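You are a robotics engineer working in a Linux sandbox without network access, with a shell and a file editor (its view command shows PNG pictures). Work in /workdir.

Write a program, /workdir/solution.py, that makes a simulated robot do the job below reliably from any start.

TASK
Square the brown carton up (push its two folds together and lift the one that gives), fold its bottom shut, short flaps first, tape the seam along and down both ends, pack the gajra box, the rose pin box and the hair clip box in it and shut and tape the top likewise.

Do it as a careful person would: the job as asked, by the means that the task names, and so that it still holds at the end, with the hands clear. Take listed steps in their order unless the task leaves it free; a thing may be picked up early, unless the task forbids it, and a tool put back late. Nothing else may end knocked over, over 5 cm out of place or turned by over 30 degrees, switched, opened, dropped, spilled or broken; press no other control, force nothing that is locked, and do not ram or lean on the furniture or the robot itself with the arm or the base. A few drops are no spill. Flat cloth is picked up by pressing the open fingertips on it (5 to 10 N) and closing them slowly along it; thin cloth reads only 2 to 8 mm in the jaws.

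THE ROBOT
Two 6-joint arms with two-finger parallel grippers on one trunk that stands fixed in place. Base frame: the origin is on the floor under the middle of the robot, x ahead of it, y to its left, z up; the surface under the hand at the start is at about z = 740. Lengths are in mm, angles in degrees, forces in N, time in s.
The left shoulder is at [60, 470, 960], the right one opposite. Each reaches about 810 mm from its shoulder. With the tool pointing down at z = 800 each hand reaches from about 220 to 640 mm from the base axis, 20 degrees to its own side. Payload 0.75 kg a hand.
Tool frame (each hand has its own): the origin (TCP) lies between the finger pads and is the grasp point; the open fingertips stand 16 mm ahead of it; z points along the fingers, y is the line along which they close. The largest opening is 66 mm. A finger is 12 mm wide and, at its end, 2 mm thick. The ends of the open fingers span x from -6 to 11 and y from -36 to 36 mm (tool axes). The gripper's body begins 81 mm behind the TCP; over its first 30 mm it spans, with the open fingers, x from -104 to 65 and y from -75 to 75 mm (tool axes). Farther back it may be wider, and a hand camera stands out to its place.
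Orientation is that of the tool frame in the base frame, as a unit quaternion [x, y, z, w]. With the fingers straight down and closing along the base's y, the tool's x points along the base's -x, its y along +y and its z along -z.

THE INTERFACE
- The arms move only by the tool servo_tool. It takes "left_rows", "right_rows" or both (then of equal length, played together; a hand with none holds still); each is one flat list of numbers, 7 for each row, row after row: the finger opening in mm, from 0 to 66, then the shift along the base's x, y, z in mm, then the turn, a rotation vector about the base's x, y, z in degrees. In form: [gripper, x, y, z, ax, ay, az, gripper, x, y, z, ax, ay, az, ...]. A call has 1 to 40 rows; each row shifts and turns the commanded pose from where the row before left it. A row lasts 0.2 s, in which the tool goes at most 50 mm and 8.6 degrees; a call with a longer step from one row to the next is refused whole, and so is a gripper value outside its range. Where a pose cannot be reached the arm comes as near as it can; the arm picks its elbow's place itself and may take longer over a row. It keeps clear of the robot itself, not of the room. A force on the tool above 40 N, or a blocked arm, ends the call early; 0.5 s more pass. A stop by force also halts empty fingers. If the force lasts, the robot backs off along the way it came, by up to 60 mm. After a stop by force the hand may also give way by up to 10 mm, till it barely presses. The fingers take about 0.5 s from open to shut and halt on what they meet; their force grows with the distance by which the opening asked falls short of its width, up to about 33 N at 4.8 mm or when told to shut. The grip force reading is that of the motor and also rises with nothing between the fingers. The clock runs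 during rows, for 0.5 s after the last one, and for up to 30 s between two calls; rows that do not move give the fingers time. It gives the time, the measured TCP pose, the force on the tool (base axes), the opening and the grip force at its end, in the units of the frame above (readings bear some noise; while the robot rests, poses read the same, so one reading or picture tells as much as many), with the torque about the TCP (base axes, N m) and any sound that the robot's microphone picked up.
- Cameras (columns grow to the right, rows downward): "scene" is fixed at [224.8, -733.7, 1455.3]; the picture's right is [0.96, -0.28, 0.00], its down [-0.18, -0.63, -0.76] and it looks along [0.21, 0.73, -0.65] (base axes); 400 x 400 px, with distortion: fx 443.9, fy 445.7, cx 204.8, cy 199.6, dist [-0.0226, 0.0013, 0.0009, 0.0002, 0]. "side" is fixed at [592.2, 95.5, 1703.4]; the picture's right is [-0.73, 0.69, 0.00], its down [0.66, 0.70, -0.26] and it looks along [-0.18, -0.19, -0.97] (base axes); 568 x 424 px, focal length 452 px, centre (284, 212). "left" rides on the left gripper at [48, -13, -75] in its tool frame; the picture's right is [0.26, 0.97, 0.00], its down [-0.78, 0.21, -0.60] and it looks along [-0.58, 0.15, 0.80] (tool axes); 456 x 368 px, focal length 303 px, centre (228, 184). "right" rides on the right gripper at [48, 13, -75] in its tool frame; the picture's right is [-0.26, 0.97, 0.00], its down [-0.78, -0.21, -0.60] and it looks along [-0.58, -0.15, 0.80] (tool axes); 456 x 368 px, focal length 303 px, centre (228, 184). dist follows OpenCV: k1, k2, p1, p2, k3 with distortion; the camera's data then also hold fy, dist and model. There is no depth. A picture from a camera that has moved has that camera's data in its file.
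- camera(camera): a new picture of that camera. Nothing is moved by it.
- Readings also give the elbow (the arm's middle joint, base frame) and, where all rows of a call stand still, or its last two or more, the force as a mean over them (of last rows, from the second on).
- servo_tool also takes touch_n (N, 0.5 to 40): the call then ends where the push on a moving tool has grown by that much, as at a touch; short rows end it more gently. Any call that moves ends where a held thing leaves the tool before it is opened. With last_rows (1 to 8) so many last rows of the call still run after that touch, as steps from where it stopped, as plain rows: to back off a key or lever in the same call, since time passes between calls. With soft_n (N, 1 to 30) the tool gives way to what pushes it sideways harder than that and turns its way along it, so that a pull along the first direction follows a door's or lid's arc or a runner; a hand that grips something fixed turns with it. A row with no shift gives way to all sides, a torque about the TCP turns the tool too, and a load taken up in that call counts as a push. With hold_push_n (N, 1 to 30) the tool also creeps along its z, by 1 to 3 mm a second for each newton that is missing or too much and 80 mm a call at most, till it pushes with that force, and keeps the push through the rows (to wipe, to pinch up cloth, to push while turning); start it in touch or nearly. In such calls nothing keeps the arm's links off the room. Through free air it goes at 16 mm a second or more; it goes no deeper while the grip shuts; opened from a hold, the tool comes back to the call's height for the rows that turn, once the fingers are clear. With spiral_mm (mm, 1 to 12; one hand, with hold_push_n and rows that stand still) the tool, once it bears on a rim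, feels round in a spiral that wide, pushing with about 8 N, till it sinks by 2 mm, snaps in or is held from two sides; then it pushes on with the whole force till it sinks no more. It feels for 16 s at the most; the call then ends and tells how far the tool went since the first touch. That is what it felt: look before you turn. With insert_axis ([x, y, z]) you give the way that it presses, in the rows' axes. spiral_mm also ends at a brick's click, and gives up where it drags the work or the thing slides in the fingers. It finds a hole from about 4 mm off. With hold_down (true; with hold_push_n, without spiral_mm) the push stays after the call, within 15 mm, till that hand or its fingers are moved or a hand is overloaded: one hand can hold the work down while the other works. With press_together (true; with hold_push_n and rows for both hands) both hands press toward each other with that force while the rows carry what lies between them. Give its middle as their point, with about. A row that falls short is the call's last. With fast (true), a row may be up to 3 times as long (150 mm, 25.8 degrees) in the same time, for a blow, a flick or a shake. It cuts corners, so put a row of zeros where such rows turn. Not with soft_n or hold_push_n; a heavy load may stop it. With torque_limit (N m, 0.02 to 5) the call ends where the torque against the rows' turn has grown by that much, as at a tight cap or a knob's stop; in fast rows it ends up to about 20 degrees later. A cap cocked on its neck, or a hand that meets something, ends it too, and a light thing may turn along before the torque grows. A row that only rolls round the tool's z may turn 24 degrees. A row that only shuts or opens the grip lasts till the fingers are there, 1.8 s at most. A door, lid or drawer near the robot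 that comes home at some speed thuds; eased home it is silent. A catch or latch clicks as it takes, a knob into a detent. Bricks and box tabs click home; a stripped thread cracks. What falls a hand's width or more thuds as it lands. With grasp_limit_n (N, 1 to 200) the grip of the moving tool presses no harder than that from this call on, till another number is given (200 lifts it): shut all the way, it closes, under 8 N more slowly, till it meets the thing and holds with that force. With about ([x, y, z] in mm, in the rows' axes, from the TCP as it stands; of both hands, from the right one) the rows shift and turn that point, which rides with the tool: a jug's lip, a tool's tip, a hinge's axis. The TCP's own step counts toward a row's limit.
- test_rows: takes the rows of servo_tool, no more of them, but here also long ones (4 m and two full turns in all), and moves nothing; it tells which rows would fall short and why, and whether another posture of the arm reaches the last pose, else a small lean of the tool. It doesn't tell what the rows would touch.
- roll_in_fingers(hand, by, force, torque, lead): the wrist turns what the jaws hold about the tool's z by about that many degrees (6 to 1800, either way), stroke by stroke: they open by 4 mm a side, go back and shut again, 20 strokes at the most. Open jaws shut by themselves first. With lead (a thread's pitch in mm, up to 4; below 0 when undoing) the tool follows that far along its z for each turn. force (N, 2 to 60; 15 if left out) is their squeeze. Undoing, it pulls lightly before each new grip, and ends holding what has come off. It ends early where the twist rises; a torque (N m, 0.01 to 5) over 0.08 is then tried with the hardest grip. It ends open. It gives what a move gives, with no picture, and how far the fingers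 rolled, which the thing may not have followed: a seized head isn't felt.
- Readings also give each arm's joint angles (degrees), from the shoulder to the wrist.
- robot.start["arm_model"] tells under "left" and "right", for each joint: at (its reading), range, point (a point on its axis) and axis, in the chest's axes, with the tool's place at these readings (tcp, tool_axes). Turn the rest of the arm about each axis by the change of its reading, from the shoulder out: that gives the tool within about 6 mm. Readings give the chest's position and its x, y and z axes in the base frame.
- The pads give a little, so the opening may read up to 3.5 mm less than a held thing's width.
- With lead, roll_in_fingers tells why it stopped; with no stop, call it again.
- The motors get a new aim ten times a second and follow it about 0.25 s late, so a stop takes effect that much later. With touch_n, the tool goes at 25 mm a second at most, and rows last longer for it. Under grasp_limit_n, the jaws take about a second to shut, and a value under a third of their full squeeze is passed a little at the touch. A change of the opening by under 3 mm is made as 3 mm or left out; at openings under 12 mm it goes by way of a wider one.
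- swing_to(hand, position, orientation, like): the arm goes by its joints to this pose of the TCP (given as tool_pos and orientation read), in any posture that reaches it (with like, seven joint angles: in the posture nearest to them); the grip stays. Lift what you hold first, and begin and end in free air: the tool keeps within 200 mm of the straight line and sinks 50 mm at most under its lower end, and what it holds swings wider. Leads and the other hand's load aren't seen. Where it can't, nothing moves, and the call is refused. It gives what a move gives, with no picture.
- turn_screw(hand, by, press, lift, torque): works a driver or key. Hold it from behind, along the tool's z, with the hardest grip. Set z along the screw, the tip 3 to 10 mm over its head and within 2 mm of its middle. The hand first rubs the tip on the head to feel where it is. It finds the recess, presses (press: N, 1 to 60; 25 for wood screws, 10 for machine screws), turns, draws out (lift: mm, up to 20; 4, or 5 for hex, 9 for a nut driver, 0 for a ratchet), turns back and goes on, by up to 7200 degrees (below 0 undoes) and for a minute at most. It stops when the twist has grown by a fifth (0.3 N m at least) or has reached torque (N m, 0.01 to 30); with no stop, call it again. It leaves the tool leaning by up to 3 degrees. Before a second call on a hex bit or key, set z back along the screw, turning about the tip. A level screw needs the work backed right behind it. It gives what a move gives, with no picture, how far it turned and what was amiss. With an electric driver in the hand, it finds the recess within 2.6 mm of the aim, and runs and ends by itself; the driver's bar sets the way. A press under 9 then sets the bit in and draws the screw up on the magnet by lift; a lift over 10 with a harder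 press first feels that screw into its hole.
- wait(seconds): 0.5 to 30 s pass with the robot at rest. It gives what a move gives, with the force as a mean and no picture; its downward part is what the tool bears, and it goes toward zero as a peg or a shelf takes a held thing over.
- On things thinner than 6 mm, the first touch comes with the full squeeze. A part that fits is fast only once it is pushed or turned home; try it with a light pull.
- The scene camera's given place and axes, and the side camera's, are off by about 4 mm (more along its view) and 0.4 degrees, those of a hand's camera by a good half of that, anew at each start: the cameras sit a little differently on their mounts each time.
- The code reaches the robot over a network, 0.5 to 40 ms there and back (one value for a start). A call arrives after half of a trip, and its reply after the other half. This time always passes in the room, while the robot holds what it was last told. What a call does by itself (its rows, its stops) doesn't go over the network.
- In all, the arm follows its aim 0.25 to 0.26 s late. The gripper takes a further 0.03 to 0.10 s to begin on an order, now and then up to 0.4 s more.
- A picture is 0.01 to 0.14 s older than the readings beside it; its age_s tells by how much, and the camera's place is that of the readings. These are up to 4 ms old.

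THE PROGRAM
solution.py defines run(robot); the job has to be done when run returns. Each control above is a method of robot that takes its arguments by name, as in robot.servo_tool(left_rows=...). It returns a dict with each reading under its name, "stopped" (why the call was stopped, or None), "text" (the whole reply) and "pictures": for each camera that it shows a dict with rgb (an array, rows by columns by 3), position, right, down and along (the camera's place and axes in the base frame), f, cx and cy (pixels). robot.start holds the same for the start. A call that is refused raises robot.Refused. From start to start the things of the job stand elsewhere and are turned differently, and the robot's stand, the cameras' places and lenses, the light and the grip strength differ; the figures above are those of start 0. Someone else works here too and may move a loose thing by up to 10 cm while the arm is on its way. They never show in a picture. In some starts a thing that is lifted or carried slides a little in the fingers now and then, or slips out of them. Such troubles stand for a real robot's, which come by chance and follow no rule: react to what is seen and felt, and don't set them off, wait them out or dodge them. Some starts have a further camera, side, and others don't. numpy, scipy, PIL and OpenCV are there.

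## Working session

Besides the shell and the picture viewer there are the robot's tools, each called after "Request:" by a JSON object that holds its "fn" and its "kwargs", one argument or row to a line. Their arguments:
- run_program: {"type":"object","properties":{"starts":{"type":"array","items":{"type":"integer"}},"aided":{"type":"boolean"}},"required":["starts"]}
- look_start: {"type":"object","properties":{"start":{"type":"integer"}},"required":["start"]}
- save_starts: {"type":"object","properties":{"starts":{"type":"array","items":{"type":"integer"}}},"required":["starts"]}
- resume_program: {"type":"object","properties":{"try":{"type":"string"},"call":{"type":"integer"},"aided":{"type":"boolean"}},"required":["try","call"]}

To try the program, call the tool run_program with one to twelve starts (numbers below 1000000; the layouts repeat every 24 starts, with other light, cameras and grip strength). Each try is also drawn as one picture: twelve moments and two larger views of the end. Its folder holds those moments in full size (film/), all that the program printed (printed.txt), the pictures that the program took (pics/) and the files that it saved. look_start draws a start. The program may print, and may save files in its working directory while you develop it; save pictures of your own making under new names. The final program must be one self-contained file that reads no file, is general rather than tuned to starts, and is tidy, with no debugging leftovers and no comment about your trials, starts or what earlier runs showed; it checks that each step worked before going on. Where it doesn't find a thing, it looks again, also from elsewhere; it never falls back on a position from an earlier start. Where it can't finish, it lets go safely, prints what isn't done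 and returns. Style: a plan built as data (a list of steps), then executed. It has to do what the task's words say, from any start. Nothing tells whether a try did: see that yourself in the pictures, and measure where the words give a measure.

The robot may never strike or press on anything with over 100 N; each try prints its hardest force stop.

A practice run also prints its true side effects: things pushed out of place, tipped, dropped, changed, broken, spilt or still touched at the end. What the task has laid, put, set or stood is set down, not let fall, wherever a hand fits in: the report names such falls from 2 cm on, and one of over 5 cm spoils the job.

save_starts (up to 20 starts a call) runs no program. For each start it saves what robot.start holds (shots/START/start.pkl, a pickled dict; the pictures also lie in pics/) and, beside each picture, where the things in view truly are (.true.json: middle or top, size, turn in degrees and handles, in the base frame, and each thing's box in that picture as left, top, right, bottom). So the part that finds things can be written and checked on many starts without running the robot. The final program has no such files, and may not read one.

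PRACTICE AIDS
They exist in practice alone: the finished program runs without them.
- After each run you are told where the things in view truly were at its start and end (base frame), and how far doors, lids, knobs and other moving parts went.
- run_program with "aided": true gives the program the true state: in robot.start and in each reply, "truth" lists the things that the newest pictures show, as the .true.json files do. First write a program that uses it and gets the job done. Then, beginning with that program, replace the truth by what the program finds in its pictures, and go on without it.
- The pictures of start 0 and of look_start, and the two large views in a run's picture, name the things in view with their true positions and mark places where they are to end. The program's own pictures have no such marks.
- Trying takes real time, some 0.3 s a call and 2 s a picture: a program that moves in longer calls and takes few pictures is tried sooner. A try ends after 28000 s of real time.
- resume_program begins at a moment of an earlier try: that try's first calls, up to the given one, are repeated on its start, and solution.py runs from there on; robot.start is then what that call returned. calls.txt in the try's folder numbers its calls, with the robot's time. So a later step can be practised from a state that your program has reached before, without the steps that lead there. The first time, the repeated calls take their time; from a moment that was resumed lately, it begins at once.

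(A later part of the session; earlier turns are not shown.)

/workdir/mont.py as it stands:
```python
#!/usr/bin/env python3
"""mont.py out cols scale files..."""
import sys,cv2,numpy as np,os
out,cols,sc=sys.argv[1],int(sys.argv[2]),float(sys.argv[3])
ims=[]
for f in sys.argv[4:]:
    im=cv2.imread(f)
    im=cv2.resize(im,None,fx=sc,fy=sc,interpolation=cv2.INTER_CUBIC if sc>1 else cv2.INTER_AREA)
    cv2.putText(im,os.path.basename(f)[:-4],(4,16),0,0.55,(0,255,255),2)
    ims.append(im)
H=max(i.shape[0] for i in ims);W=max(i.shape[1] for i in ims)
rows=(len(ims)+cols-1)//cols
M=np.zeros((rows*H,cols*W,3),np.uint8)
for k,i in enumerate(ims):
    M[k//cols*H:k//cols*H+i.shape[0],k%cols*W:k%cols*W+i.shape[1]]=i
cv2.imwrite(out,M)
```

Request:
{"fn": "resume_program", "kwargs": {
  "try": "080_start1",
  "call": 282,
  "aided": true
}}

```text
start 1: the program ran to its end; ended at 913 s after 154 calls; force stops 0; side effects: none; picture: runs/082_start1/film.png
truly, at the start (base frame, mm): brown carton middle [399.0, -132.0, 742.0], turned -96.0 degrees; gajra box middle [331.0, 94.0, 758.0], turned -87.0 degrees; brown carton inside top [360.0, -128.0, 813.0], turned -96.0 degrees; rose pin box middle [476.0, 47.0, 755.0], turned -46.0 degrees; hair clip box middle [611.0, 98.0, 757.0], turned 100.0 degrees; brown carton back wall middle [385.0, -271.0, 751.0], turned to 178.0 degrees (shut 90.0, open 0.0); brown carton back bottom flap middle [304.0, -263.0, 751.0], turned to 0.0 degrees (shut 90.0, open 0.0); brown carton right bottom flap middle [305.0, -293.0, 744.0], turned to -0.0 degrees (shut 90.0, open 0.0); brown carton front bottom flap middle [318.0, -124.0, 742.0], turned to 0.0 degrees (shut 90.0, open 0.0); brown carton left wall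 middle [402.0, -102.0, 748.0], turned to 2.0 degrees (shut 90.0, open 0.0); brown carton left bottom flap middle [325.0, -94.0, 748.0], turned to 0.0 degrees (shut 90.0, open 0.0); brown carton back top flap middle [466.0, -279.0, 751.0], turned to 0.0 degrees (shut 90.0, open 0.0); brown carton front top flap middle [480.0, -140.0, 742.0], turned to 0.0 degrees (shut 90.0, open 0.0); brown carton left top flap middle [479.0, -110.0, 748.0], turned to 0.0 degrees (shut 90.0, open 0.0); red tape gun middle [471.0, -481.0, 769.0], turned 2.0 degrees; carton leaflet middle [741.0, -231.0, 873.0], turned -89.0 degrees
truly, at the end (base frame, mm): brown carton middle [362.0, -302.0, 787.0], turned 169.0 degrees; gajra box middle [437.0, -240.0, 765.0], turned -97.0 degrees; brown carton inside top [376.0, -232.0, 748.0], turned 169.0 degrees; rose pin box middle [375.0, -219.0, 760.0], turned 87.0 degrees; hair clip box middle [311.0, -197.0, 764.0], turned 84.0 degrees; brown carton front top flap middle [362.0, -302.0, 869.0], turned to -0.0 degrees (shut 90.0, open 0.0); red tape gun middle [482.0, -468.0, 769.0], turned 15.0 degrees; silk kerchief middle [463.0, -741.0, 765.0], its own corners [[355.0, -760.0, 804.0], [375.0, -645.0, 740.0], [603.0, -779.0, 741.0], [513.0, -865.0, 776.0]], 27% lying open; brown carton right top flap middle [275.0, -212.0, 865.0], turned to 0.0 degrees (shut 90.0, open 0.0); brown carton left top flap middle [475.0, -251.0, 865.0], turned to -0.4 degrees (shut 90.0, open 0.0); brown carton front bottom flap middle [369.0, -267.0, 742.0], turned to 90.1 degrees (shut 90.0, open 0.0); brown carton right wall middle [275.0, -212.0, 787.0], turned to 89.2 degrees (shut 90.0, open 0.0); brown carton left wall middle [475.0, -251.0, 787.0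], turned to 89.2 degrees (shut 90.0, open 0.0)
truly, parts that move: brown carton back wall turns from 90 (shut) to 0 (open) degrees: 178 at the start, 90.7 to 178 on the way, 90.8 at the end; brown carton back bottom flap turns from 90 (shut) to 0 (open) degrees: 0 at the start, 0 to 90.3 on the way, 90.2 at the end; brown carton right bottom flap turns from 90 (shut) to 0 (open) degrees: -0 at the start, -0 to 90 on the way, 89.9 at the end; brown carton front bottom flap turns from 90 (shut) to 0 (open) degrees: 0 at the start, 0 to 90.3 on the way, 90.1 at the end; brown carton left wall turns from 90 (shut) to 0 (open) degrees: 2 at the start, 2 to 89.3 on the way, 89.2 at the end; brown carton left bottom flap turns from 90 (shut) to 0 (open) degrees: 0 at the start, 0 to 90 on the way, 89.9 at the end; brown carton back top flap turns from 90 (shut) to 0 (open) degrees: 0 at the start, -120.6 to 1.3 on the way, -68.5 at the end; brown carton front top flap turns from 90 (shut) to 0 (open) degrees: 0 at the start, -1.2 to 0 on the way, -0 at the end
```

```bash
cd /workdir && cat runs/082_start1/log.txt | cut -c1-170;  ./mont.py v/a.png 4 0.5 runs/082_start1/film/0[4-9]* runs/082_start1/film/1*
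```

```text
== 10 put the tape gun back [548|284] L[364 42 912] e[-3 1 7] F[-1 1 21] g50 lag26 R[275 26 1183] e[-1 2 1] F[-1 -2 -5] g20 T 358,-8,168 sh89 f90,90,90,90 roller[62. -8. 
   HEARD snap
== 11 push the carton aside [583|293] T 358,-8,168 sh89 f90,90,90,90
  carton 352,-8,170 sh88 f90,90,90,90 err -6,1,2 T 358,-8,168 sh89 f90,90,90,90
  carton 334,-102,168 sh88 f90,90,90,90 err -6,0,1 T 340,-103,167 sh89 f90,90,90,90
== 12 turn the carton over [599|300] T 340,-103,167 sh89 f90,90,90,90
  carton 334,-102,168 sh88 f90,90,90,90 err -6,0,1 T 340,-103,167 sh89 f90,90,90,90
  carton 330,-94,166 sh90 f0,0,0,0 err -7,3,-0 T 338,-96,166 sh91 f0,-0,0,-0
== 13 open a long flap wide [645|314] T 338,-96,166 sh91 f0,-0,0,-0
  carton 330,-94,166 sh90 f0,0,0,0 err -7,3,-0 T 338,-96,166 sh91 f0,-0,0,-0
  carton 366,-228,170 sh90 f0,0,0,-64 err -5,5,-0 T 372,-232,170 sh91 f0,-0,-0,-68
== 14 hand the gajra box over [699|332] T 372,-232,170 sh91 f0,-0,-0,-68
  box gajra 314,154,0 err -6,1,0
  box gajra 314,154,0 err -6,1,0
  close left gajra 324,152,0 err 3,-2,0
  box gajra 294,-3,81 err -2,-1,1
== 15 pack the gajra box [728|348] T 372,-232,170 sh91 f0,-0,-0,-68
  carton 368,-229,170 sh90 f0,0,0,-64 err -3,4,-0 T 372,-232,170 sh91 f0,-0,-0,-68
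  box gajra 294,-3,81 err -2,-1,1
  close right gajra 292,-6,74 err -4,-4,-6
== 16 hand the hair clip box over [767|365] T 372,-232,170 sh91 f0,-0,-0,-68
  box hair  607,100,98 err -4,2,-2
  box hair  607,100,98 err -4,2,-2
  close left hair clip box None
  box hair  560,36,101 err -4,1,1
  close left hair  575,30,278 err 10,-4,-2
  box hair  294,1,78 err 2,-2,-1
== 17 pack the hair clip box [807|386] T 372,-232,170 sh91 f0,-0,-0,-68
  carton 372,-228,170 sh90 f0,0,0,-64 err 0,4,0 T 372,-232,170 sh91 f0,-0,-0,-68
  box hair  294,1,81 err 2,-2,2
  close right hair  287,-2,72 err -5,-6,-6
== 18 hand the rose pin box over [847|403] T 372,-232,170 sh91 f0,-0,-0,-68
  box rose  456,153,1 err -5,-1,1
  box rose  456,153,1 err -5,-1,1
  close left rose  464,154,0 err 2,-0,0
  box rose  295,0,82 err -1,-3,2
== 19 pack the rose pin box [875|419] T 372,-232,170 sh91 f0,-0,-0,-68
  carton 372,-229,170 sh90 f0,0,0,-64 err 0,3,0 T 372,-232,170 sh91 f0,-0,-0,-68
  box rose  296,0,81 err -0,-2,1
  close right rose  292,-2,74 err -4,-4,-6
== END [914|436] T 375,-232,170 sh91 f0,-0,-0,-68
real 296s
```

```bash
cd /workdir && ls && wc -l src/*.py && cat b.py && cat src/dev.py
```

```text
b.py
core.py
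crop.py
d1.py
dev.py
dry.py
dry2.py
dump.py
e1.py
e10.py
e10b.py
e11.py
e12.py
e12b.py
e13.py
e14.py
e15.py
e16.py
e17.py
e18.py
e19.py
e2.py
e20.py
e21.py
e22.py
e23.py
e24.py
e25.py
e26.py
e27.py
e28.py
e29.py
e3.py
e30.py
e31.py
e4.py
e5.py
e6.py
e7.py
e8.py
e9.py
f2.py
flap.py
fric.py
fric2.py
g2.py
g3.py
gun.py
jl.py
last.sh
lay.py
lib0.py
log.txt
mk.sh
mont.py
pics
res.py
runs
sc2.py
sc3.py
sc4.py
sc5.py
sc6.py
scan.py
shots
sil.py
solution.py
src
start0
t1.py
t2.py
t3.py
t4.py
t5.py
t6.py
t7.py
v
vis.py
x1.py
  290 src/core.py
  127 src/dev.py
  247 src/eyes.py
    9 src/head.py
  760 src/job.py
   84 src/moves.py
  180 src/shapes.py
 1697 total
#!/usr/bin/env python3
"""b.py [RUN[_startN] STEP] [k=v ...]: build the dev solution.py (resuming at a plan step)"""
import sys,pickle,glob
pos=[a for a in sys.argv[1:] if '=' not in a]; OPT={k:eval(v) for k,v in(a.split('=') for a in sys.argv[1:] if '=' in a)}
if pos:
    r=pos[0]; d=glob.glob(f'runs/{int(r.split("_")[0]):03d}_'+('start'+r.split('_')[1] if '_' in r else '*'))[0]
    i,t,n,st=[s for s in pickle.load(open(d+'/data.pkl','rb'))[0] if s[0]==int(pos[1])][-1]
    calls=[l.split() for l in open(d+'/calls.txt') if l[0].isdigit()]; c=[int(l[0]) for l in calls if abs(float(l[1])-t)<.06 and l[3] in('servo_tool','swing_to')][-1]
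    OPT.update(first=i,state=st,call=c); print('try',d[5:],'call',c)
src=''.join(open(f'src/{f}.py').read() for f in('head','core','shapes','eyes','moves','job'))+f'\nOPT={OPT!r}\n'+open('src/dev.py').read()+(open(f"x{OPT['x']}.py").read() if 'x' in OPT else '')
open('solution.py','w').write(src); compile(src,'solution.py','exec')

import pickle, builtins, traceback, time, json
np.set_printoptions(precision=0,suppress=True,linewidth=200)
_LOG=open('log.txt','a')
def print(*a,**k): builtins.print(*a,file=_LOG,flush=True,**k)
TRUTH={}; SHOTS=[]; SNAPS=[]; OPT=globals().get('OPT',{})
class Spy:
    def __init__(s,robot): s.r=robot; s.start=robot.start; s.Refused=robot.Refused; s.last=robot.start; s.n=OPT.get('call',0); s.take(robot.start)
    def take(s,r):
        for t in r.get('truth',[]): TRUTH[t['name']]=t
        if 'left_tool_pos' in r: s.last=r
        for k in r:
            if 'out of reach' in k: print('   SHORT',k[:5],r[k][:130])
        if r.get('heard') and (OPT.get('verbose') or set(r['heard'].split(', '))!={'rip'}): print('   HEARD',r['heard'].replace(', ',' '))
        if r.get('stopped'): print('   STOPPED',r['stopped'][:110])
        return r
    def __getattr__(s,name):
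        if name.startswith('__'): raise AttributeError(name)
        def f(**kw):
            s.n+=1; r=s.take(getattr(s.r,name)(**kw))
            if name=='camera': SHOTS.append((s.n,kw['camera'],{k:v for k,v in s.last.items() if k not in('text','pictures','arm_model','truth')},dict(TRUTH)))
            return r
        return f
def true_carton(like):
    T=TRUTH
    if 'brown carton left wall' not in T or 'brown carton back wall' not in T: return None
    L,B=T['brown carton left wall'],T['brown carton back wall']; e=vec(*B['centre'])-vec(*B['pivot']); k=vec(*L['axis']); a=L['now']
    pl=vec(*L['pivot']); pb=vec(*B['pivot']); e=unit(e); c=2*vec(*L['centre'])-pl; s=unit(vec(*L['centre'])-pl)
    F=T.get('brown carton'); m=(vec(*F['centre'])+vec(*B['centre']))/2 if F else vec(*B['centre'])
    yaw=like.yaw+wrap(azimuth(e)-like.yaw,180); out=replace(like,x=m[0],y=m[1],yaw=yaw,shear=a if like.stance!='upright' else 180-a); out.z=m[2]; out.tilt=np.degrees(np.arccos(abs(k[2])))
    if like.stance!='lying':
        for n in('front','back','left','right'):
            f=T.get(f"brown carton {n} {'top' if like.stance=='upright' else 'bottom'} flap")
            if f: d=vec(*f['pivot'])-m; setattr(out,SIDES[int(round((azimuth(d)-yaw)/90))%4],f['now'])
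    return out
def cs(c): return f"{c.x:.0f},{c.y:.0f},{c.yaw:.0f} sh{c.shear:.0f}"+(f" f{c.near:.0f},{c.right:.0f},{c.far:.0f},{c.left:.0f}" if c.stance!='lying' else '')
def truegun(R):
    from scipy.optimize import least_squares
    g=TRUTH['red tape gun']; cc=vec(*g['centre']); d=cc-vec(*g['handles'][0]); G0=R@HALF_TURN@DOWN
    G=rmat(least_squares(lambda w:np.r_[rmat(w)@G0@vec(93.7,17.8,0)-d,(np.degrees(np.arccos((rmat(w)@G0)[2,2]))-g['tilt'])*1.5,.3*w@G0[:,0]],vec(0,0,0)).x)@G0
    return cc+G@vec(141.5,-50.5,0),G,G0
def status(job):
    rig=job.rig; o=f"[{rig.reading['time_s']:.0f}|{rig.robot.n}]"
    for h in HANDS:
        p,R=rig.pose(h)
        if h in job.rests and np.linalg.norm(p-job.rests[h].tip)<30: continue
        if h not in OPT.get('hands',HANDS): continue
        o+=f" {h[0].upper()}{p.round().astype(int)} e{(p-rig.goal[h].tip).round().astype(int)} F{rig.force(h).round().astype(int)} g{rig.width(h):.0f}"+(f" lag{lag:.0f}" if (lag:=np.linalg.norm(rig.sent[h][0]-p+R[:,2]*TIP))>25 else '')
    c=job.carton and true_carton(job.carton)
    if c: o+=' T '+cs(c)+(f' tilt{c.tilt:.0f}' if 1.5<c.tilt<88.5 else '')
    g=TRUTH.get('red tape gun')
    if g and g['tilt']>25 and job.carton:
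        r,G,G0=truegun(rig.pose('right')[1]); r=r-c.at(z=c.hinge('left')[0][2]+CARD); t=az(c.yaw)
        o+=f" roller{vec(r@t,r@az(c.yaw-90),r[2])} lean{np.degrees(np.arctan2(-G[:,0]@t,-G[2,0])):.0f} sw{np.degrees(np.arcsin(G[:,0]@np.cross(t,Z))):.0f} tw{np.degrees(np.arcsin(G[:,2]@t)):.0f} rel{rvec(G.T@G0)}"
    return o.replace('[ ','[').replace('  ',' ').replace('  ',' ')
def wrap_method(cls,name,after):
    f=getattr(cls,name)
    def g(s,*a,**k):
        r=f(s,*a,**k); after(s,r,*a,**k); return r
    setattr(cls,name,g)
def _fc(s,r,*a,**k):
    c=true_carton(r)
    if c: print(f"  carton {cs(r)} err {r.x-c.x:.0f},{r.y-c.y:.0f},{r.yaw-c.yaw:.0f} T {cs(c)}")
def _th(name,r,tag):
    t=TRUTH.get(name)
    if t and r: print(f"  {tag} {name[:5]} {r.x:.0f},{r.y:.0f},{r.yaw:.0f} err {r.x-t['centre'][0]:.0f},{r.y-t['centre'][1]:.0f},{wrap(r.yaw-t['yaw'],180):.0f}")
    else: print(' ',tag,name,r and (round(r.x),round(r.y),round(r.yaw)))
wrap_method(Job,'find_carton',_fc)
wrap_method(Job,'find_box',lambda s,r,n,*a:_th(n,r,'box'))
wrap_method(Job,'find_gun',lambda s,r,*a:_th('red tape gun',r,'gun'))
wrap_method(Eyes,'close_look',lambda s,r,h,t:_th(getattr(t,'name','red tape gun'),r,'close '+h))
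wrap_method(Job,'survey',lambda s,r:print(f"  table {s.front:.0f},{s.edge:.0f} leaflet {s.leaflet.x:.0f},{s.leaflet.y:.0f} offs",*s.eyes.offset.values()))
JOB=[]
for _n in('roll_top','roll_wall'): wrap_method(Job,_n,lambda s,r,*a,n=_n:print(' ',n,a,'rips',r,f'g{s.rig.width("right"):.0f}'))
_sa=Eyes.sight_along
def _sight(s,c):
    f=_sa(s,c)
    def g(n):
        r=f(n); print('  nose',r and f'{r.aside:.0f},{r.z-n.z:.0f} sw{r.swing:.0f}',status(JOB[0]).split(' T ')[-1]); return r
    return g
Eyes.sight_along=_sight
def _mv(s,r,**k):
    if OPT.get('verbose') and not k.get('free'):
        if OPT['verbose']>1: s.robot.camera(camera='side')
        print('  ',status(JOB[0]))
wrap_method(Rig,'move',_mv)
_move=Rig.move
def _checked(s,**kw):
    for h in HANDS:
        if h in kw and not kw.get('free'):
            ws=kw[h] if isinstance(kw[h],list) else [kw[h]]; mg=margin(h,[s.goal[h]]+ws,s.q[h])
            if mg<0: print('   margin',h,ws[-1].tip.round(),s.q[h].round(),'->',joints(h,ws[-1].tip,ws[-1].R,s.q[h]).round(),round(mg))
    return _move(s,**kw)
Rig.move=_checked
def flat(o):
    if isinstance(o,(Job,Rig,Eyes,Way,Block,Thing)): return ('@',type(o).__name__,{k:flat(v) for k,v in o.__dict__.items() if k not in('robot','reading') and not(k=='rig' and isinstance(o,Eyes))})
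    if isinstance(o,dict): return {k:flat(v) for k,v in o.items()}
    if isinstance(o,list): return [flat(v) for v in o]
    return o
def unflat(o):
    if isinstance(o,tuple) and len(o)==3 and isinstance(o[0],str) and o[0]=='@':
        x=object.__new__(globals()[o[1]]); x.__dict__.update({k:unflat(v) for k,v in o[2].items()}); return x
    if isinstance(o,dict): return {k:unflat(v) for k,v in o.items()}
    if isinstance(o,list): return [unflat(v) for v in o]
    return o
def run(robot):
    import zlib
    spy=Spy(robot); job=Job(spy); first=OPT.get('first',0); t0=time.time()
    if 'state' in OPT:
        st,T=pickle.loads(zlib.decompress(OPT['state'])); old=unflat(st); TRUTH.update(T)
        for k in('rig','eyes'): getattr(job,k).__dict__.update(old.__dict__.pop(k).__dict__)
        job.__dict__.update(old.__dict__)
    JOB.append(job)
    try:
        for i,(name,step,*args) in list(enumerate(PLAN))[first:OPT.get('last',99)+1]:
            SNAPS.append((i,spy.last['time_s'],spy.n,zlib.compress(pickle.dumps((flat(job),TRUTH)))))
            print(f'== {i} {name} {status(job)}')
            if 'execute' in globals() and not OPT.get('plain'): execute(job,step,args)
            else: step(job,*args)
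        SNAPS.append((i+1,spy.last['time_s'],spy.n,zlib.compress(pickle.dumps((flat(job),TRUTH)))))
        print('== END',status(job))
    except Exception as e:
        tb=traceback.extract_tb(e.__traceback__); print('!! FAILED',repr(e),[f'{t.name}:{t.lineno}' for t in tb][-5:])
        for c in job.eyes.fixed: spy.camera(camera=c)
        print(status(job))
    print(f'real {time.time()-t0:.0f}s')
    pickle.dump((SNAPS,SHOTS),open('data.pkl','wb'))
```

View /workdir/v/a.png

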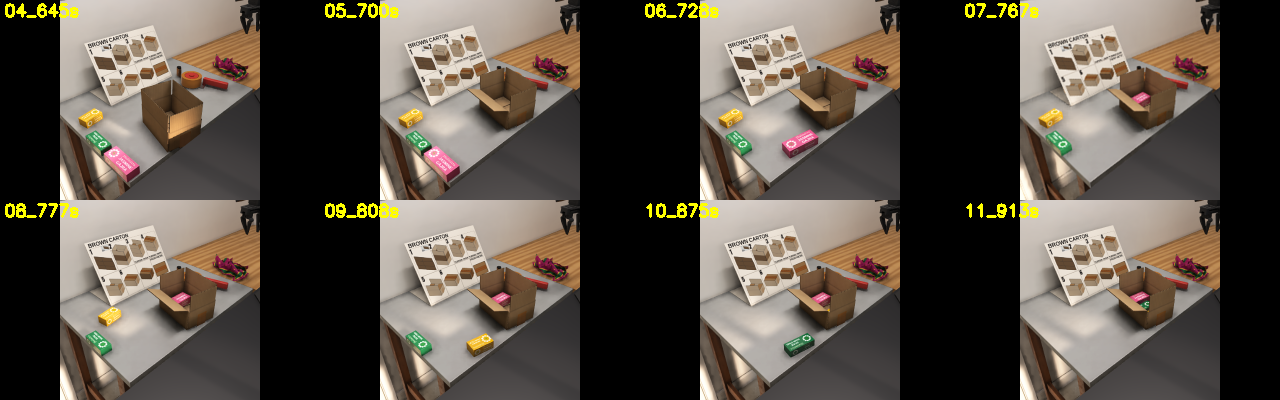

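```bash
cd /workdir && cat src/head.py src/core.py
```

```text
"""Squares up a flat carton, folds and tapes its bottom, packs three boxes in it, and folds and tapes its top."""

import re
from dataclasses import dataclass, replace
from itertools import product

import cv2
import numpy as np
from scipy.spatial.transform import Rotation

# ---------------------------------------------------------------- geometry

X, Y, Z = np.eye(3)
HANDS = ("left", "right")
TABLE = 740.0


def vec(*values):
    return np.array(values, float)


def unit(v):
    return np.asarray(v, float) / np.linalg.norm(v)


def level(v):
    """The horizontal direction of a vector."""
    return unit(vec(v[0], v[1], 0))


def az(degrees):
    """The horizontal direction with this azimuth."""
    return vec(np.cos(np.radians(degrees)), np.sin(np.radians(degrees)), 0)


def azimuth(v):
    return np.degrees(np.arctan2(v[1], v[0]))


def wrap(degrees, period=360):
    return (degrees + period / 2) % period - period / 2


def sin(degrees):
    return np.sin(np.radians(degrees))


def cos(degrees):
    return np.cos(np.radians(degrees))


def rmat(rotation_vector):
    return Rotation.from_rotvec(rotation_vector, degrees=True).as_matrix()


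def rvec(R):
    return Rotation.from_matrix(R).as_rotvec(degrees=True)


def rot(axis, degrees):
    x, y, z = unit(axis)
    K = np.array([[0, -z, y], [z, 0, -x], [-y, x, 0]])
    return np.eye(3) + sin(degrees) * K + (1 - cos(degrees)) * K @ K


def slerp(A, B, t):
    return rmat(rvec(B @ A.T) * t) @ A


def tool(z, y):
    """The tool frame whose fingers point along z and close along y."""
    z = unit(z)
    y = unit(y - z * np.dot(y, z))
    return np.column_stack([np.cross(y, z), y, z])


def leaning(d, tilt):
    """Fingers side by side, tilted from straight down toward the direction d."""
    return tool(unit(d) * sin(tilt) - Z * cos(tilt), np.cross(Z, d))


DOWN = tool(-Z, Y)
HALF_TURN = rot(Z, 180)

# ---------------------------------------------------------------- the arms

SHOULDER = {"left": vec(60, 470, 960), "right": vec(60, -470, 960)}
MIRROR = {"left": -1, "right": 1}
UPPER_ARM, FOREARM, HAND, TIP = vec(60, 0, 300), 300.0, 215.7, 16.0
FLANGE = np.array([[0, 0, 1], [0, 1, 0], [-1, 0, 0.0]])
STIFFNESS = vec(60, 250, 220, 30, 100, 30)  # N m per radian
FRICTION = vec(0.28, 0.57, 0.49, 0.11, 0.10, 0.27)  # degrees that a moving joint trails
SAG = vec(0, 1.0, 1.25, 7.0, 5.0, 0)  # degrees per metre of lever


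def chain(hand, q):
    """Fingertip place, tool frame, and each joint's place and axis at joint angles q."""
    s = MIRROR[hand]
    waist = rot(Z, s * q[0])
    elbow = SHOULDER[hand] + waist @ rot(Y, q[1]) @ UPPER_ARM
    fore = waist @ rot(Y, q[1] + q[2] - 90) @ rot(X, s * q[3])
    wrist = elbow + fore[:, 0] * FOREARM
    R = fore @ rot(Y, q[4]) @ rot(X, s * q[5]) @ FLANGE
    places = np.array([SHOULDER[hand], SHOULDER[hand], elbow, wrist, wrist, wrist])
    axes = np.array([s * Z, waist[:, 1], waist[:, 1], s * fore[:, 0], fore[:, 1], s * R[:, 2]])
    return wrist + R[:, 2] * HAND, R, places, axes


def joints(hand, tip, R, near=None):
    """Joint angles for a fingertip pose, with the wrist bent down or else as near as may be to other angles.
    Beyond the reach they are those of the stretched arm."""
    s = MIRROR[hand]
    w = tip - R[:, 2] * HAND - SHOULDER[hand]
    upper = np.linalg.norm(UPPER_ARM)
    d = min(np.linalg.norm(w), upper + FOREARM - 1)
    at_shoulder = np.degrees(np.arccos((upper**2 + d**2 - FOREARM**2) / (2 * upper * d)))
    at_elbow = np.degrees(np.arccos((upper**2 + FOREARM**2 - d**2) / (2 * upper * FOREARM)))
    crank = np.degrees(np.arctan2(UPPER_ARM[0], UPPER_ARM[2]))
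    q2 = 90 - np.degrees(np.arctan2(w[2], np.hypot(w[0], w[1]))) - at_shoulder - crank
    q3 = 180 - at_elbow + crank
    M = (rot(Z, azimuth(w)) @ rot(Y, q2 + q3 - 90)).T @ R @ FLANGE.T
    q4, q6 = np.degrees(np.arctan2([M[1, 0], M[0, 1]], [-M[2, 0], M[0, 2]]))
    q = vec(s * azimuth(w), q2, q3, s * q4, np.degrees(np.arccos(np.clip(M[0, 0], -1, 1))), s * q6)
    if near is None:
        return q
    both = [near + wrap(p - near) for p in (q, q * vec(1, 1, 1, 1, -1, 1) + vec(0, 0, 0, 180, 0, 180))]
    return min(both, key=lambda p: np.abs(p - near).sum())


def margin(hand, ways, near=None):
    """How far, roughly in degrees, a path stays from the arm's limits (below 0: beyond them)."""
    least = np.inf
    for a, b in zip([ways[0]] + ways, ways):
        count = 1 + int(max(np.linalg.norm(b.tip - a.tip) / 40, np.linalg.norm(rvec(b.R @ a.R.T)) / 15))
        for t in np.arange(1, count + 1) / count:
            tip, R = a.tip + (b.tip - a.tip) * t, slerp(a.R, b.R, t)
            q = near = joints(hand, tip, R, near)
            reach = np.linalg.norm(tip - R[:, 2] * HAND - SHOULDER[hand])
            least = min(least, (597 - reach) / 2, 68 - q[1], 150 - q[2], 168 - abs(q[3]),
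                        116 - q[4], q[4] + 98, abs(q[4]) - 12, 171 - abs(q[5]))
    return least


def give(hand, q, push):
    """Degrees by which the joints yield to the arm's weight and to the hand's push."""
    tip, R, places, axes = chain(hand, q)

    def lever(point, force):
        return np.sum(np.cross(point - places, force) * axes, axis=1) / 1000

    elbow, wrist = places[2], places[3]
    weight = (lever(wrist + R[:, 2] * 80, -Z) + lever((elbow + wrist) / 2, -Z) * vec(0, 1, 1, 0, 0, 0)
              + lever(elbow, -Z) * vec(0, 1.5, 0, 0, 0, 0))
    return SAG * weight - np.degrees(lever(tip, push) / STIFFNESS)


class Way:
    """A waypoint: fingertip place, tool frame, opening (None keeps it) and the hand's push."""

    def __init__(self, tip, R, grip=None, push=(0, 0, 0)):
        self.tip, self.R, self.grip, self.push = np.asarray(tip, float), R, grip, np.asarray(push, float)

    def shifted(self, by, grip=None, push=(0, 0, 0)):
        return Way(self.tip + by, self.R, grip, push)

    def toward(self, end, share):
        return Way(self.tip + (end.tip - self.tip) * share, slerp(self.R, end.R, share),
                   self.grip if end.grip is None else end.grip, self.push + (end.push - self.push) * share)


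class Trouble(Exception):
    """A step did not work."""


class Rig:
    """Moves the fingertips along waypoints, making up for the joints' sag and friction."""

    def __init__(self, robot):
        self.robot = robot
        self.reading = robot.start
        self.sent, self.goal, self.q, self.aim, self.slack = {}, {}, {}, {}, {}
        self.relaxed, self.rips = set(), 0
        for hand in HANDS:
            self.restart(hand, 66.0)
            self.sent[hand] = (vec(*self.reading[hand + "_tool_pos"]) + Z * 8, DOWN)

    def note(self, reply):
        self.reading = reply
        self.rips += reply.get("heard", "").count("rip")
        return reply

    def pose(self, hand):
        R = Rotation.from_quat(self.reading[hand + "_orientation"]).as_matrix()
        return vec(*self.reading[hand + "_tool_pos"]) + R[:, 2] * TIP, R

    def force(self, hand):
        return vec(*self.reading.get(hand + "_mean force", self.reading[hand + "_ft_force"]))

    def lag(self, hand):
        return self.pose(hand)[0] - self.goal[hand].tip

    def width(self, hand):
        return self.reading[hand + "_grip_width"]

    def angles(self, hand):
        return np.delete(vec(*self.reading[hand + "_joint angles"]), 2)

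    def restart(self, hand, grip):
        """After a stop the robot takes the measured pose as its command."""
        self.goal[hand] = Way(*self.pose(hand), grip)
        q = self.q[hand] = joints(hand, *self.pose(hand), self.angles(hand))
        self.aim[hand], self.slack[hand] = q - give(hand, q, np.zeros(3)), np.zeros(6)
        self.sent[hand] = self.command(hand, self.goal[hand])

    def command(self, hand, way):
        """The TCP pose to ask for so that the hand gets to this waypoint."""
        q = self.q[hand] = joints(hand, way.tip, way.R, self.q[hand])
        aim = q - give(hand, q, way.push)
        self.slack[hand] = np.clip(self.slack[hand] + (aim - self.aim[hand]) / 0.4, -1, 1)
        self.aim[hand] = aim
        tip, R = chain(hand, aim + FRICTION * self.slack[hand] * (abs(q[4]) > 8))[:2]
        return tip - R[:, 2] * TIP, R

    def subdivide(self, paths, step, turn):
        """The hands' waypoints side by side, in steps of a row's length."""
        plan, starts = [], self.goal
        for i in range(max(map(len, paths.values()))):
            ends = {hand: path[min(i, len(path) - 1)] for hand, path in paths.items()}
            count = 1 + int(max(max(np.linalg.norm(end.tip - starts[hand].tip) / step,
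                                    np.linalg.norm(rvec(end.R @ starts[hand].R.T)) / turn)
                                for hand, end in ends.items()) - 1e-6)
            plan += [{hand: starts[hand].toward(end, (j + 1) / count) for hand, end in ends.items()}
                     for j in range(count)]
            starts = plan[-1]
        return plan

    def play(self, plan, options):
        """Plays as much of a plan as fits in one call. Returns for each row how much of the plan lay before it."""
        held = {hand: self.goal[hand] for hand in self.relaxed}
        rows, marks = {hand: [] for hand in {**held, **plan[0]}}, []
        for mark, ways in enumerate(plan):
            if len(marks) > 34:
                break
            steps = {}
            for hand, way in {**held, **ways}.items():
                p, R = self.command(hand, way)
                steps[hand] = np.r_[p - self.sent[hand][0], rvec(R @ self.sent[hand][1].T)]
                self.goal[hand], self.sent[hand] = way, (p, R)
            parts = 1 + int(max(max(np.linalg.norm(s[:3]) / 48, np.linalg.norm(s[3:]) / 8.3) for s in steps.values()))
            marks += [mark] * parts
            for hand, s in steps.items():
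                rows[hand] += [float(self.goal[hand].grip), *(s / parts).tolist()] * parts
        self.relaxed = set()
        self.note(self.robot.servo_tool(**{hand + "_rows": rows[hand] for hand in rows}, **options))
        return marks

    def move(self, step=30, turn=6, rest=0, free=0, options=None, **paths):
        """Plays each hand's waypoints, together. A free move also corrects that share of what the model missed.
        Returns whether it ran to its end."""
        plan = self.subdivide({hand: path if isinstance(path, list) else [path] for hand, path in paths.items()},
                              step, turn)
        plan += plan[-1:] * rest
        while plan:
            widths = {hand: self.width(hand) for hand in paths}
            marks = self.play(plan, options or {})
            done, stop = marks[-1] + 1, self.reading["stopped"]
            if stop or any("out of reach" in key for key in self.reading):
                near = all(np.linalg.norm(self.lag(hand)) < 15 for hand in paths)
                kept = all(self.width(hand) > max(0.6 * widths[hand], 1) or widths[hand] < 1 for hand in paths)
                goals, self.relaxed = dict(self.goal), set(HANDS)
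                for hand in HANDS:
                    self.restart(hand, goals[hand].grip)
                if not ("left the tool" in stop and kept if stop else near):
                    self.goal.update({hand: goals[hand] for hand in HANDS if hand not in paths})
                    return False
                row = re.search(r"row (\d+)", stop or "")
                done = marks[min(int(row[1]), len(marks)) - 1] + 1 if row else done
                self.goal = goals
            plan = plan[done:]
        for hand in set(paths) - self.relaxed if free else ():
            (tip, R), goal, (p, S) = self.pose(hand), self.goal[hand], self.sent[hand]
            miss = tip - R[:, 2] * TIP - goal.tip + goal.R[:, 2] * TIP
            self.sent[hand] = (p + miss * free, S @ slerp(np.eye(3), goal.R.T @ R, free))
        return True

    def swing(self, hand, q, push=(0, 0, 0)):
        """Goes by the joints to a posture; unlike a move, this can pass the straight wrist."""
        self.q[hand], goal = q, Way(*chain(hand, q)[:2], self.goal[hand].grip, push)
        p, R = self.command(hand, goal)
        self.note(self.robot.swing_to(hand=hand, position=p.tolist(), like=np.insert(q, 2, 0).tolist(),
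                                      orientation=Rotation.from_matrix(R).as_quat().tolist()))
        self.sent[hand], self.goal[hand] = (p, R), goal

    def shift(self, hand, by, grip=None, **how):
        return self.move(**{hand: self.goal[hand].shifted(by, grip)}, **how)

    def grip(self, hand, opening, rest=3):
        goal = self.goal[hand]
        return self.move(**{hand: goal.shifted(0, opening, goal.push)}, rest=rest)
```

```bash
cd /workdir && cat src/shapes.py src/moves.py
```

```text
# ---------------------------------------------------------------- the things

BOXES = {"gajra box": vec(125, 52, 36), "hair clip box": vec(85, 50, 34), "rose pin box": vec(105, 45, 30)}
CARD = 3.5
LENGTH, WIDTH, FLAP = 200.0, 140.0, 70.0
SIDES, SHORT = ("near", "right", "far", "left"), ("near", "far")
SIGNS = np.array([(1, 1), (1, -1), (-1, -1), (-1, 1)])


def quad(middle, a, b):
    return middle + SIGNS[:, :1] * a + SIGNS[:, 1:] * b


class Block:
    """A solid cuboid."""

    def __init__(self, centre, R, size):
        self.centre, self.R, self.half = np.asarray(centre, float), R, np.asarray(size, float) / 2

    def distance(self, points):
        beyond = np.abs((points - self.centre) @ self.R) - self.half
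        return np.linalg.norm(np.maximum(beyond, 0), axis=-1) + np.minimum(beyond.max(axis=-1), 0)

    def faces(self):
        a = (self.R * self.half).T
        return np.array([quad(self.centre + s * a[i], a[i - 1], a[i - 2]) for i in range(3) for s in (1, -1)])


@dataclass
class Thing:
    """Something whose middle is at x, y and whose long side has the azimuth yaw."""
    x: float
    y: float
    yaw: float

    def at(self, along=0, across=0, z=TABLE):
        return vec(self.x, self.y, z) + az(self.yaw) * along + az(self.yaw + 90) * across

    def block(self, along, across, low, size):
        return Block(self.at(along, across, low + size[2] / 2), rot(Z, self.yaw), size)

    def faces(self):
        return np.concatenate([block.faces() for block in self.blocks()])

    def apart(self, other):
        """Roughly how far, in mm, this pose is from another."""
        return np.hypot(self.x - other.x, self.y - other.y) + abs(wrap(self.yaw - other.yaw, 180))


@dataclass
class Box(Thing):
    name: str
    size: np.ndarray
    foot: float = TABLE

    def blocks(self):
        return [self.block(0, 0, self.foot, self.size)]


class Gun(Thing):
    """The tape gun as it lies, its nose toward yaw."""
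    ROLLER = vec(141.5, -50.5, 0)
    MIDDLE = TABLE + 29

    def blocks(self):
        return [self.block(-89, -18, TABLE, (128, 22, 49)), self.block(35, 8.5, TABLE, (104, 104, 58)),
                self.block(115, -35, TABLE, (76, 56, 56))]

    def faces(self):
        """Its red parts: the handle and the hub."""
        rim = np.array([self.at(35, 8.5, TABLE + 56) + az(a) * 38 for a in range(0, 390, 30)])
        hub = [[rim[::3][:4].mean(axis=0), *rim[i:i + 3]] for i in range(0, 12, 2)]
        return np.concatenate([self.block(-89, -18, TABLE + 9, (128, 22, 40)).faces(), hub])


@dataclass
class Nose(Thing):
    """The taped nose of the hanging gun. It travels toward yaw and the handle leans that way. The roller lies aside
    to the left of x, y, z, and the nose is swung to the left."""
    z: float
    lean: float
    aside: float = 0.0
    swing: float = 0.0

    def axes(self):
        return gun_axes(az(self.yaw), self.lean) @ rot(Y, -self.swing)

    def faces(self):
        rim = np.array([vec(-100, 5, 0)] + [az(a) * 12.5 for a in range(-85, 96, 30)] + [vec(-100, 15, 0)])
        band = np.array([[a + Z * 24, b + Z * 24, b - Z * 24, a - Z * 24] for a, b in zip(rim, rim[1:])])
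        return self.at(0, self.aside, self.z) + band @ self.axes().T


@dataclass
class Turned(Thing):
    """Another thing, turned about a point by the rotation vector x, y, yaw."""
    thing: Thing
    pivot: np.ndarray

    def turn(self):
        return rmat([self.x, self.y, self.yaw])

    def faces(self):
        return self.pivot + (self.thing.faces() - self.pivot) @ self.turn().T


class Leaflet(Thing):
    """The leaning sheet, given by the middle of its foot, with yaw pointing to its back."""

    def blocks(self):
        R = rot(Z, self.yaw) @ rot(Y, 36)
        return [Block(self.at() + R @ vec(60, 0, 164), R, (120, 420, 328))]


@dataclass
class Carton(Thing):
    """The carton: lying, standing bottom up on its top flaps, or upright. Shear is the angle between its walls.
    Standing, its yaw points to the robot, and the last four tell how far the upper flaps are folded in."""
    stance: str = "lying"
    shear: float = 2.0
    near: float = 0.0
    right: float = 0.0
    far: float = 0.0
    left: float = 0.0

    def frame(self):
        """Its middle, and the directions of the long walls, the short walls and the tube."""
        e = az(self.yaw)
        if self.stance == "lying":
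            n, z = Z, TABLE + CARD + WIDTH / 2 * sin(self.shear)
        else:
            n, z = np.cross(Z, e), TABLE + (116 if self.stance == "bottom up" else 52.5)
        return vec(self.x, self.y, z), e, e * cos(self.shear) + n * sin(self.shear), np.cross(e, n)

    def hinge(self, side, end=1):
        """The middle of a flap's crease and the outward normal of its wall."""
        middle, e, s, k = self.frame()
        sign = 1 if side in ("near", "right") else -1
        if side in SHORT:
            return middle + e * sign * LENGTH / 2 + k * end * 42, np.cross(s, k) * sign
        return middle + s * sign * WIDTH / 2 + k * end * 45.5, np.cross(k, e) * sign

    def faces(self):
        k, faces = self.frame()[3], []
        for side in SIDES:
            (upper, out), lower = self.hinge(side), self.hinge(side, -1)[0]
            along = np.cross(k, out) * (WIDTH if side in SHORT else LENGTH) / 2
            faces.append(quad((upper + lower) / 2 + out * CARD, along * 1.03, (upper - lower) / 2))
            for end, crease, angle in ((1, upper, getattr(self, side)), (-1, lower, 90 * (self.stance == "upright"))):
                up, face = k * end * cos(angle) - out * sin(angle), out * cos(angle) + k * end * sin(angle)
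                faces.append(quad(crease + up * FLAP / 2 + face * CARD * 0.7, along, up * FLAP / 2))
        return np.array(faces)

    def blocks(self):
        R = rot(Z, self.yaw)
        corners = self.faces().reshape(-1, 3) @ R
        low, high = corners.min(axis=0), corners.max(axis=0)
        return [Block(R @ (low + high) / 2, R, high - low)]


def hand_points(opening):
    """Points on the outside of a gripper, from the fingertips in the tool's axes."""
    points = [(x, side * (opening / 2 + 2 + 0.31 * d), -d) for d in (0, 15, 30, 48, 65)
              for x in (-6 - 0.34 * d, 0, 6 + 0.43 * d) for side in (1, -1)]
    points += [(x, y, -d) for d in (88, 111) for x in (-33, 0, 33) for y in (-75, -38, 0, 38, 75)]
    points += [(65, y, -d) for d in (81, 111) for y in (-25, 0, 25)]
    points += [(x, y, -d) for d in (111, 151) for x in (-55, -108) for y in (-22, 22)]
    points += [(x, y, -d) for d in (165, 216) for x, y in 28 * SIGNS]
    return np.array(points)


def arm_blocks(hand, q):
    """A gripper's fingers, body and cameras, its wrist and its forearm."""
    tip, R, places, axes = chain(hand, q)
    parts = (((3, 0, -45), (50, 60, 70)), ((0, 0, -100), (66, 150, 26)), ((50, 0, -96), (32, 50, 32)),
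             ((-80, 0, -131), (56, 46, 42)), ((0, 0, -175), (60, 60, 130)))
    along = unit(places[3] - places[2])
    return [Block(tip + R @ centre, R, size) for centre, size in parts] + [
        Block((places[2] + places[3]) / 2, tool(along, axes[4]), (60, 70, FOREARM + 40))]

# ---------------------------------------------------------------- planning free moves


def clearance(ways, blocks, opening=None, load=None):
    """The least distance of a hand, and of the points it carries, from some blocks."""
    points = []
    for way in ways:
        opening = opening if way.grip is None else way.grip
        local = hand_points(opening or 0) if load is None else np.r_[hand_points(opening or 0), load]
        points.append(way.tip + local @ way.R.T)
    return min([block.distance(np.concatenate(points)).min() for block in blocks], default=np.inf)


def ease(hand, ways, blocks):
    """Up to 24 for a path that keeps off the arm's limits and the blocks; 0 where it cannot be taken."""
    room = min(clearance(ways, blocks), 12)
    play = min(margin(hand, ways), 12) if room > 0 else 0
    return room + play if play > 0 else 0


def choose(hand, options, blocks=()):
    """Of (cost, waypoints, result) options, the result that is easiest for its cost."""
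    best = (-np.inf, None)
    for cost, ways, result in sorted(options, key=lambda option: option[0]):
        if 24 - cost <= best[0]:
            break
        value = ease(hand, ways, blocks)
        if value and value - cost > best[0]:
            best = (value - cost, result)
    return best[1]


def joint_path(hand, stops):
    """Joint angles in small steps through these postures."""
    path = []
    for a, b in zip(stops, stops[1:]):
        count = 1 + int(np.abs((b - a) / vec(4, 5, 5, 7, 7, 7)).max())
        path += [a + (b - a) * t for t in np.arange(1, count + 1) / count]
    return path


def route(hand, first, last, blocks, opening, load=None):
    """Postures to pass between two postures so as to keep clear of the blocks."""
    def lifted(q, height):
        tip, R = chain(hand, q)[:2]
        return joints(hand, tip + Z * height, R, q)

    def room(path):
        return clearance([Way(*chain(hand, q)[:2]) for q in path], blocks, opening, load)

    enough, best = min(25, room([first, last]) - 3), (-np.inf, None)
    for up, over, back in sorted(product((0, 50, 110, 180), (0, 50, 110, 180), (0, 15, 35)),
                                 key=lambda option: option[0] + option[1] + 6 * option[2]):
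        a, b = lifted(first, up), lifted(last, over)
        stops = [first, a, (a + b) / 2 - vec(0, back, 0, 0, 0, 0), b, last]
        if all(np.all(np.abs(q - stop)[3:] < 45) and q[4] < 122 for q, stop in ((a, first), (b, last))):
            best = max(best, (room(joint_path(hand, stops)), stops), key=lambda option: option[0])
        if best[0] >= enough:
            break
    return best[1]


def box_grip(box, tilt=0, along=0, side=0, depth=20):
    """The fingertips' pose for holding a box across its width."""
    return Way(box.at(along, 0, box.foot + box.size[2] - depth), rot(az(box.yaw), side) @ leaning(az(box.yaw), tilt))


def carried(way, frame):
    """A function that gives the waypoint for other places of a frame (origin, axes) that is fixed to the hand."""
    tip, R = frame[1].T @ (way.tip - frame[0]), frame[1].T @ way.R
    return lambda origin, axes, **more: Way(origin + axes @ tip, axes @ R, **more)


def wall_frame(carton):
    """The frame of the long wall by which the carton is stood up and carried."""
    (hinge, out), k = carton.hinge("right"), carton.frame()[3]
    return hinge, np.column_stack([np.cross(out, k), out, k])


def gun_axes(t, lean):
    """The axes of the gun hanging nose down, leaning toward the direction t in which it travels."""
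    nose, flank = -Z * cos(lean) - t * sin(lean), np.cross(Z, t)
    return np.column_stack([nose, np.cross(flank, nose), flank])
```

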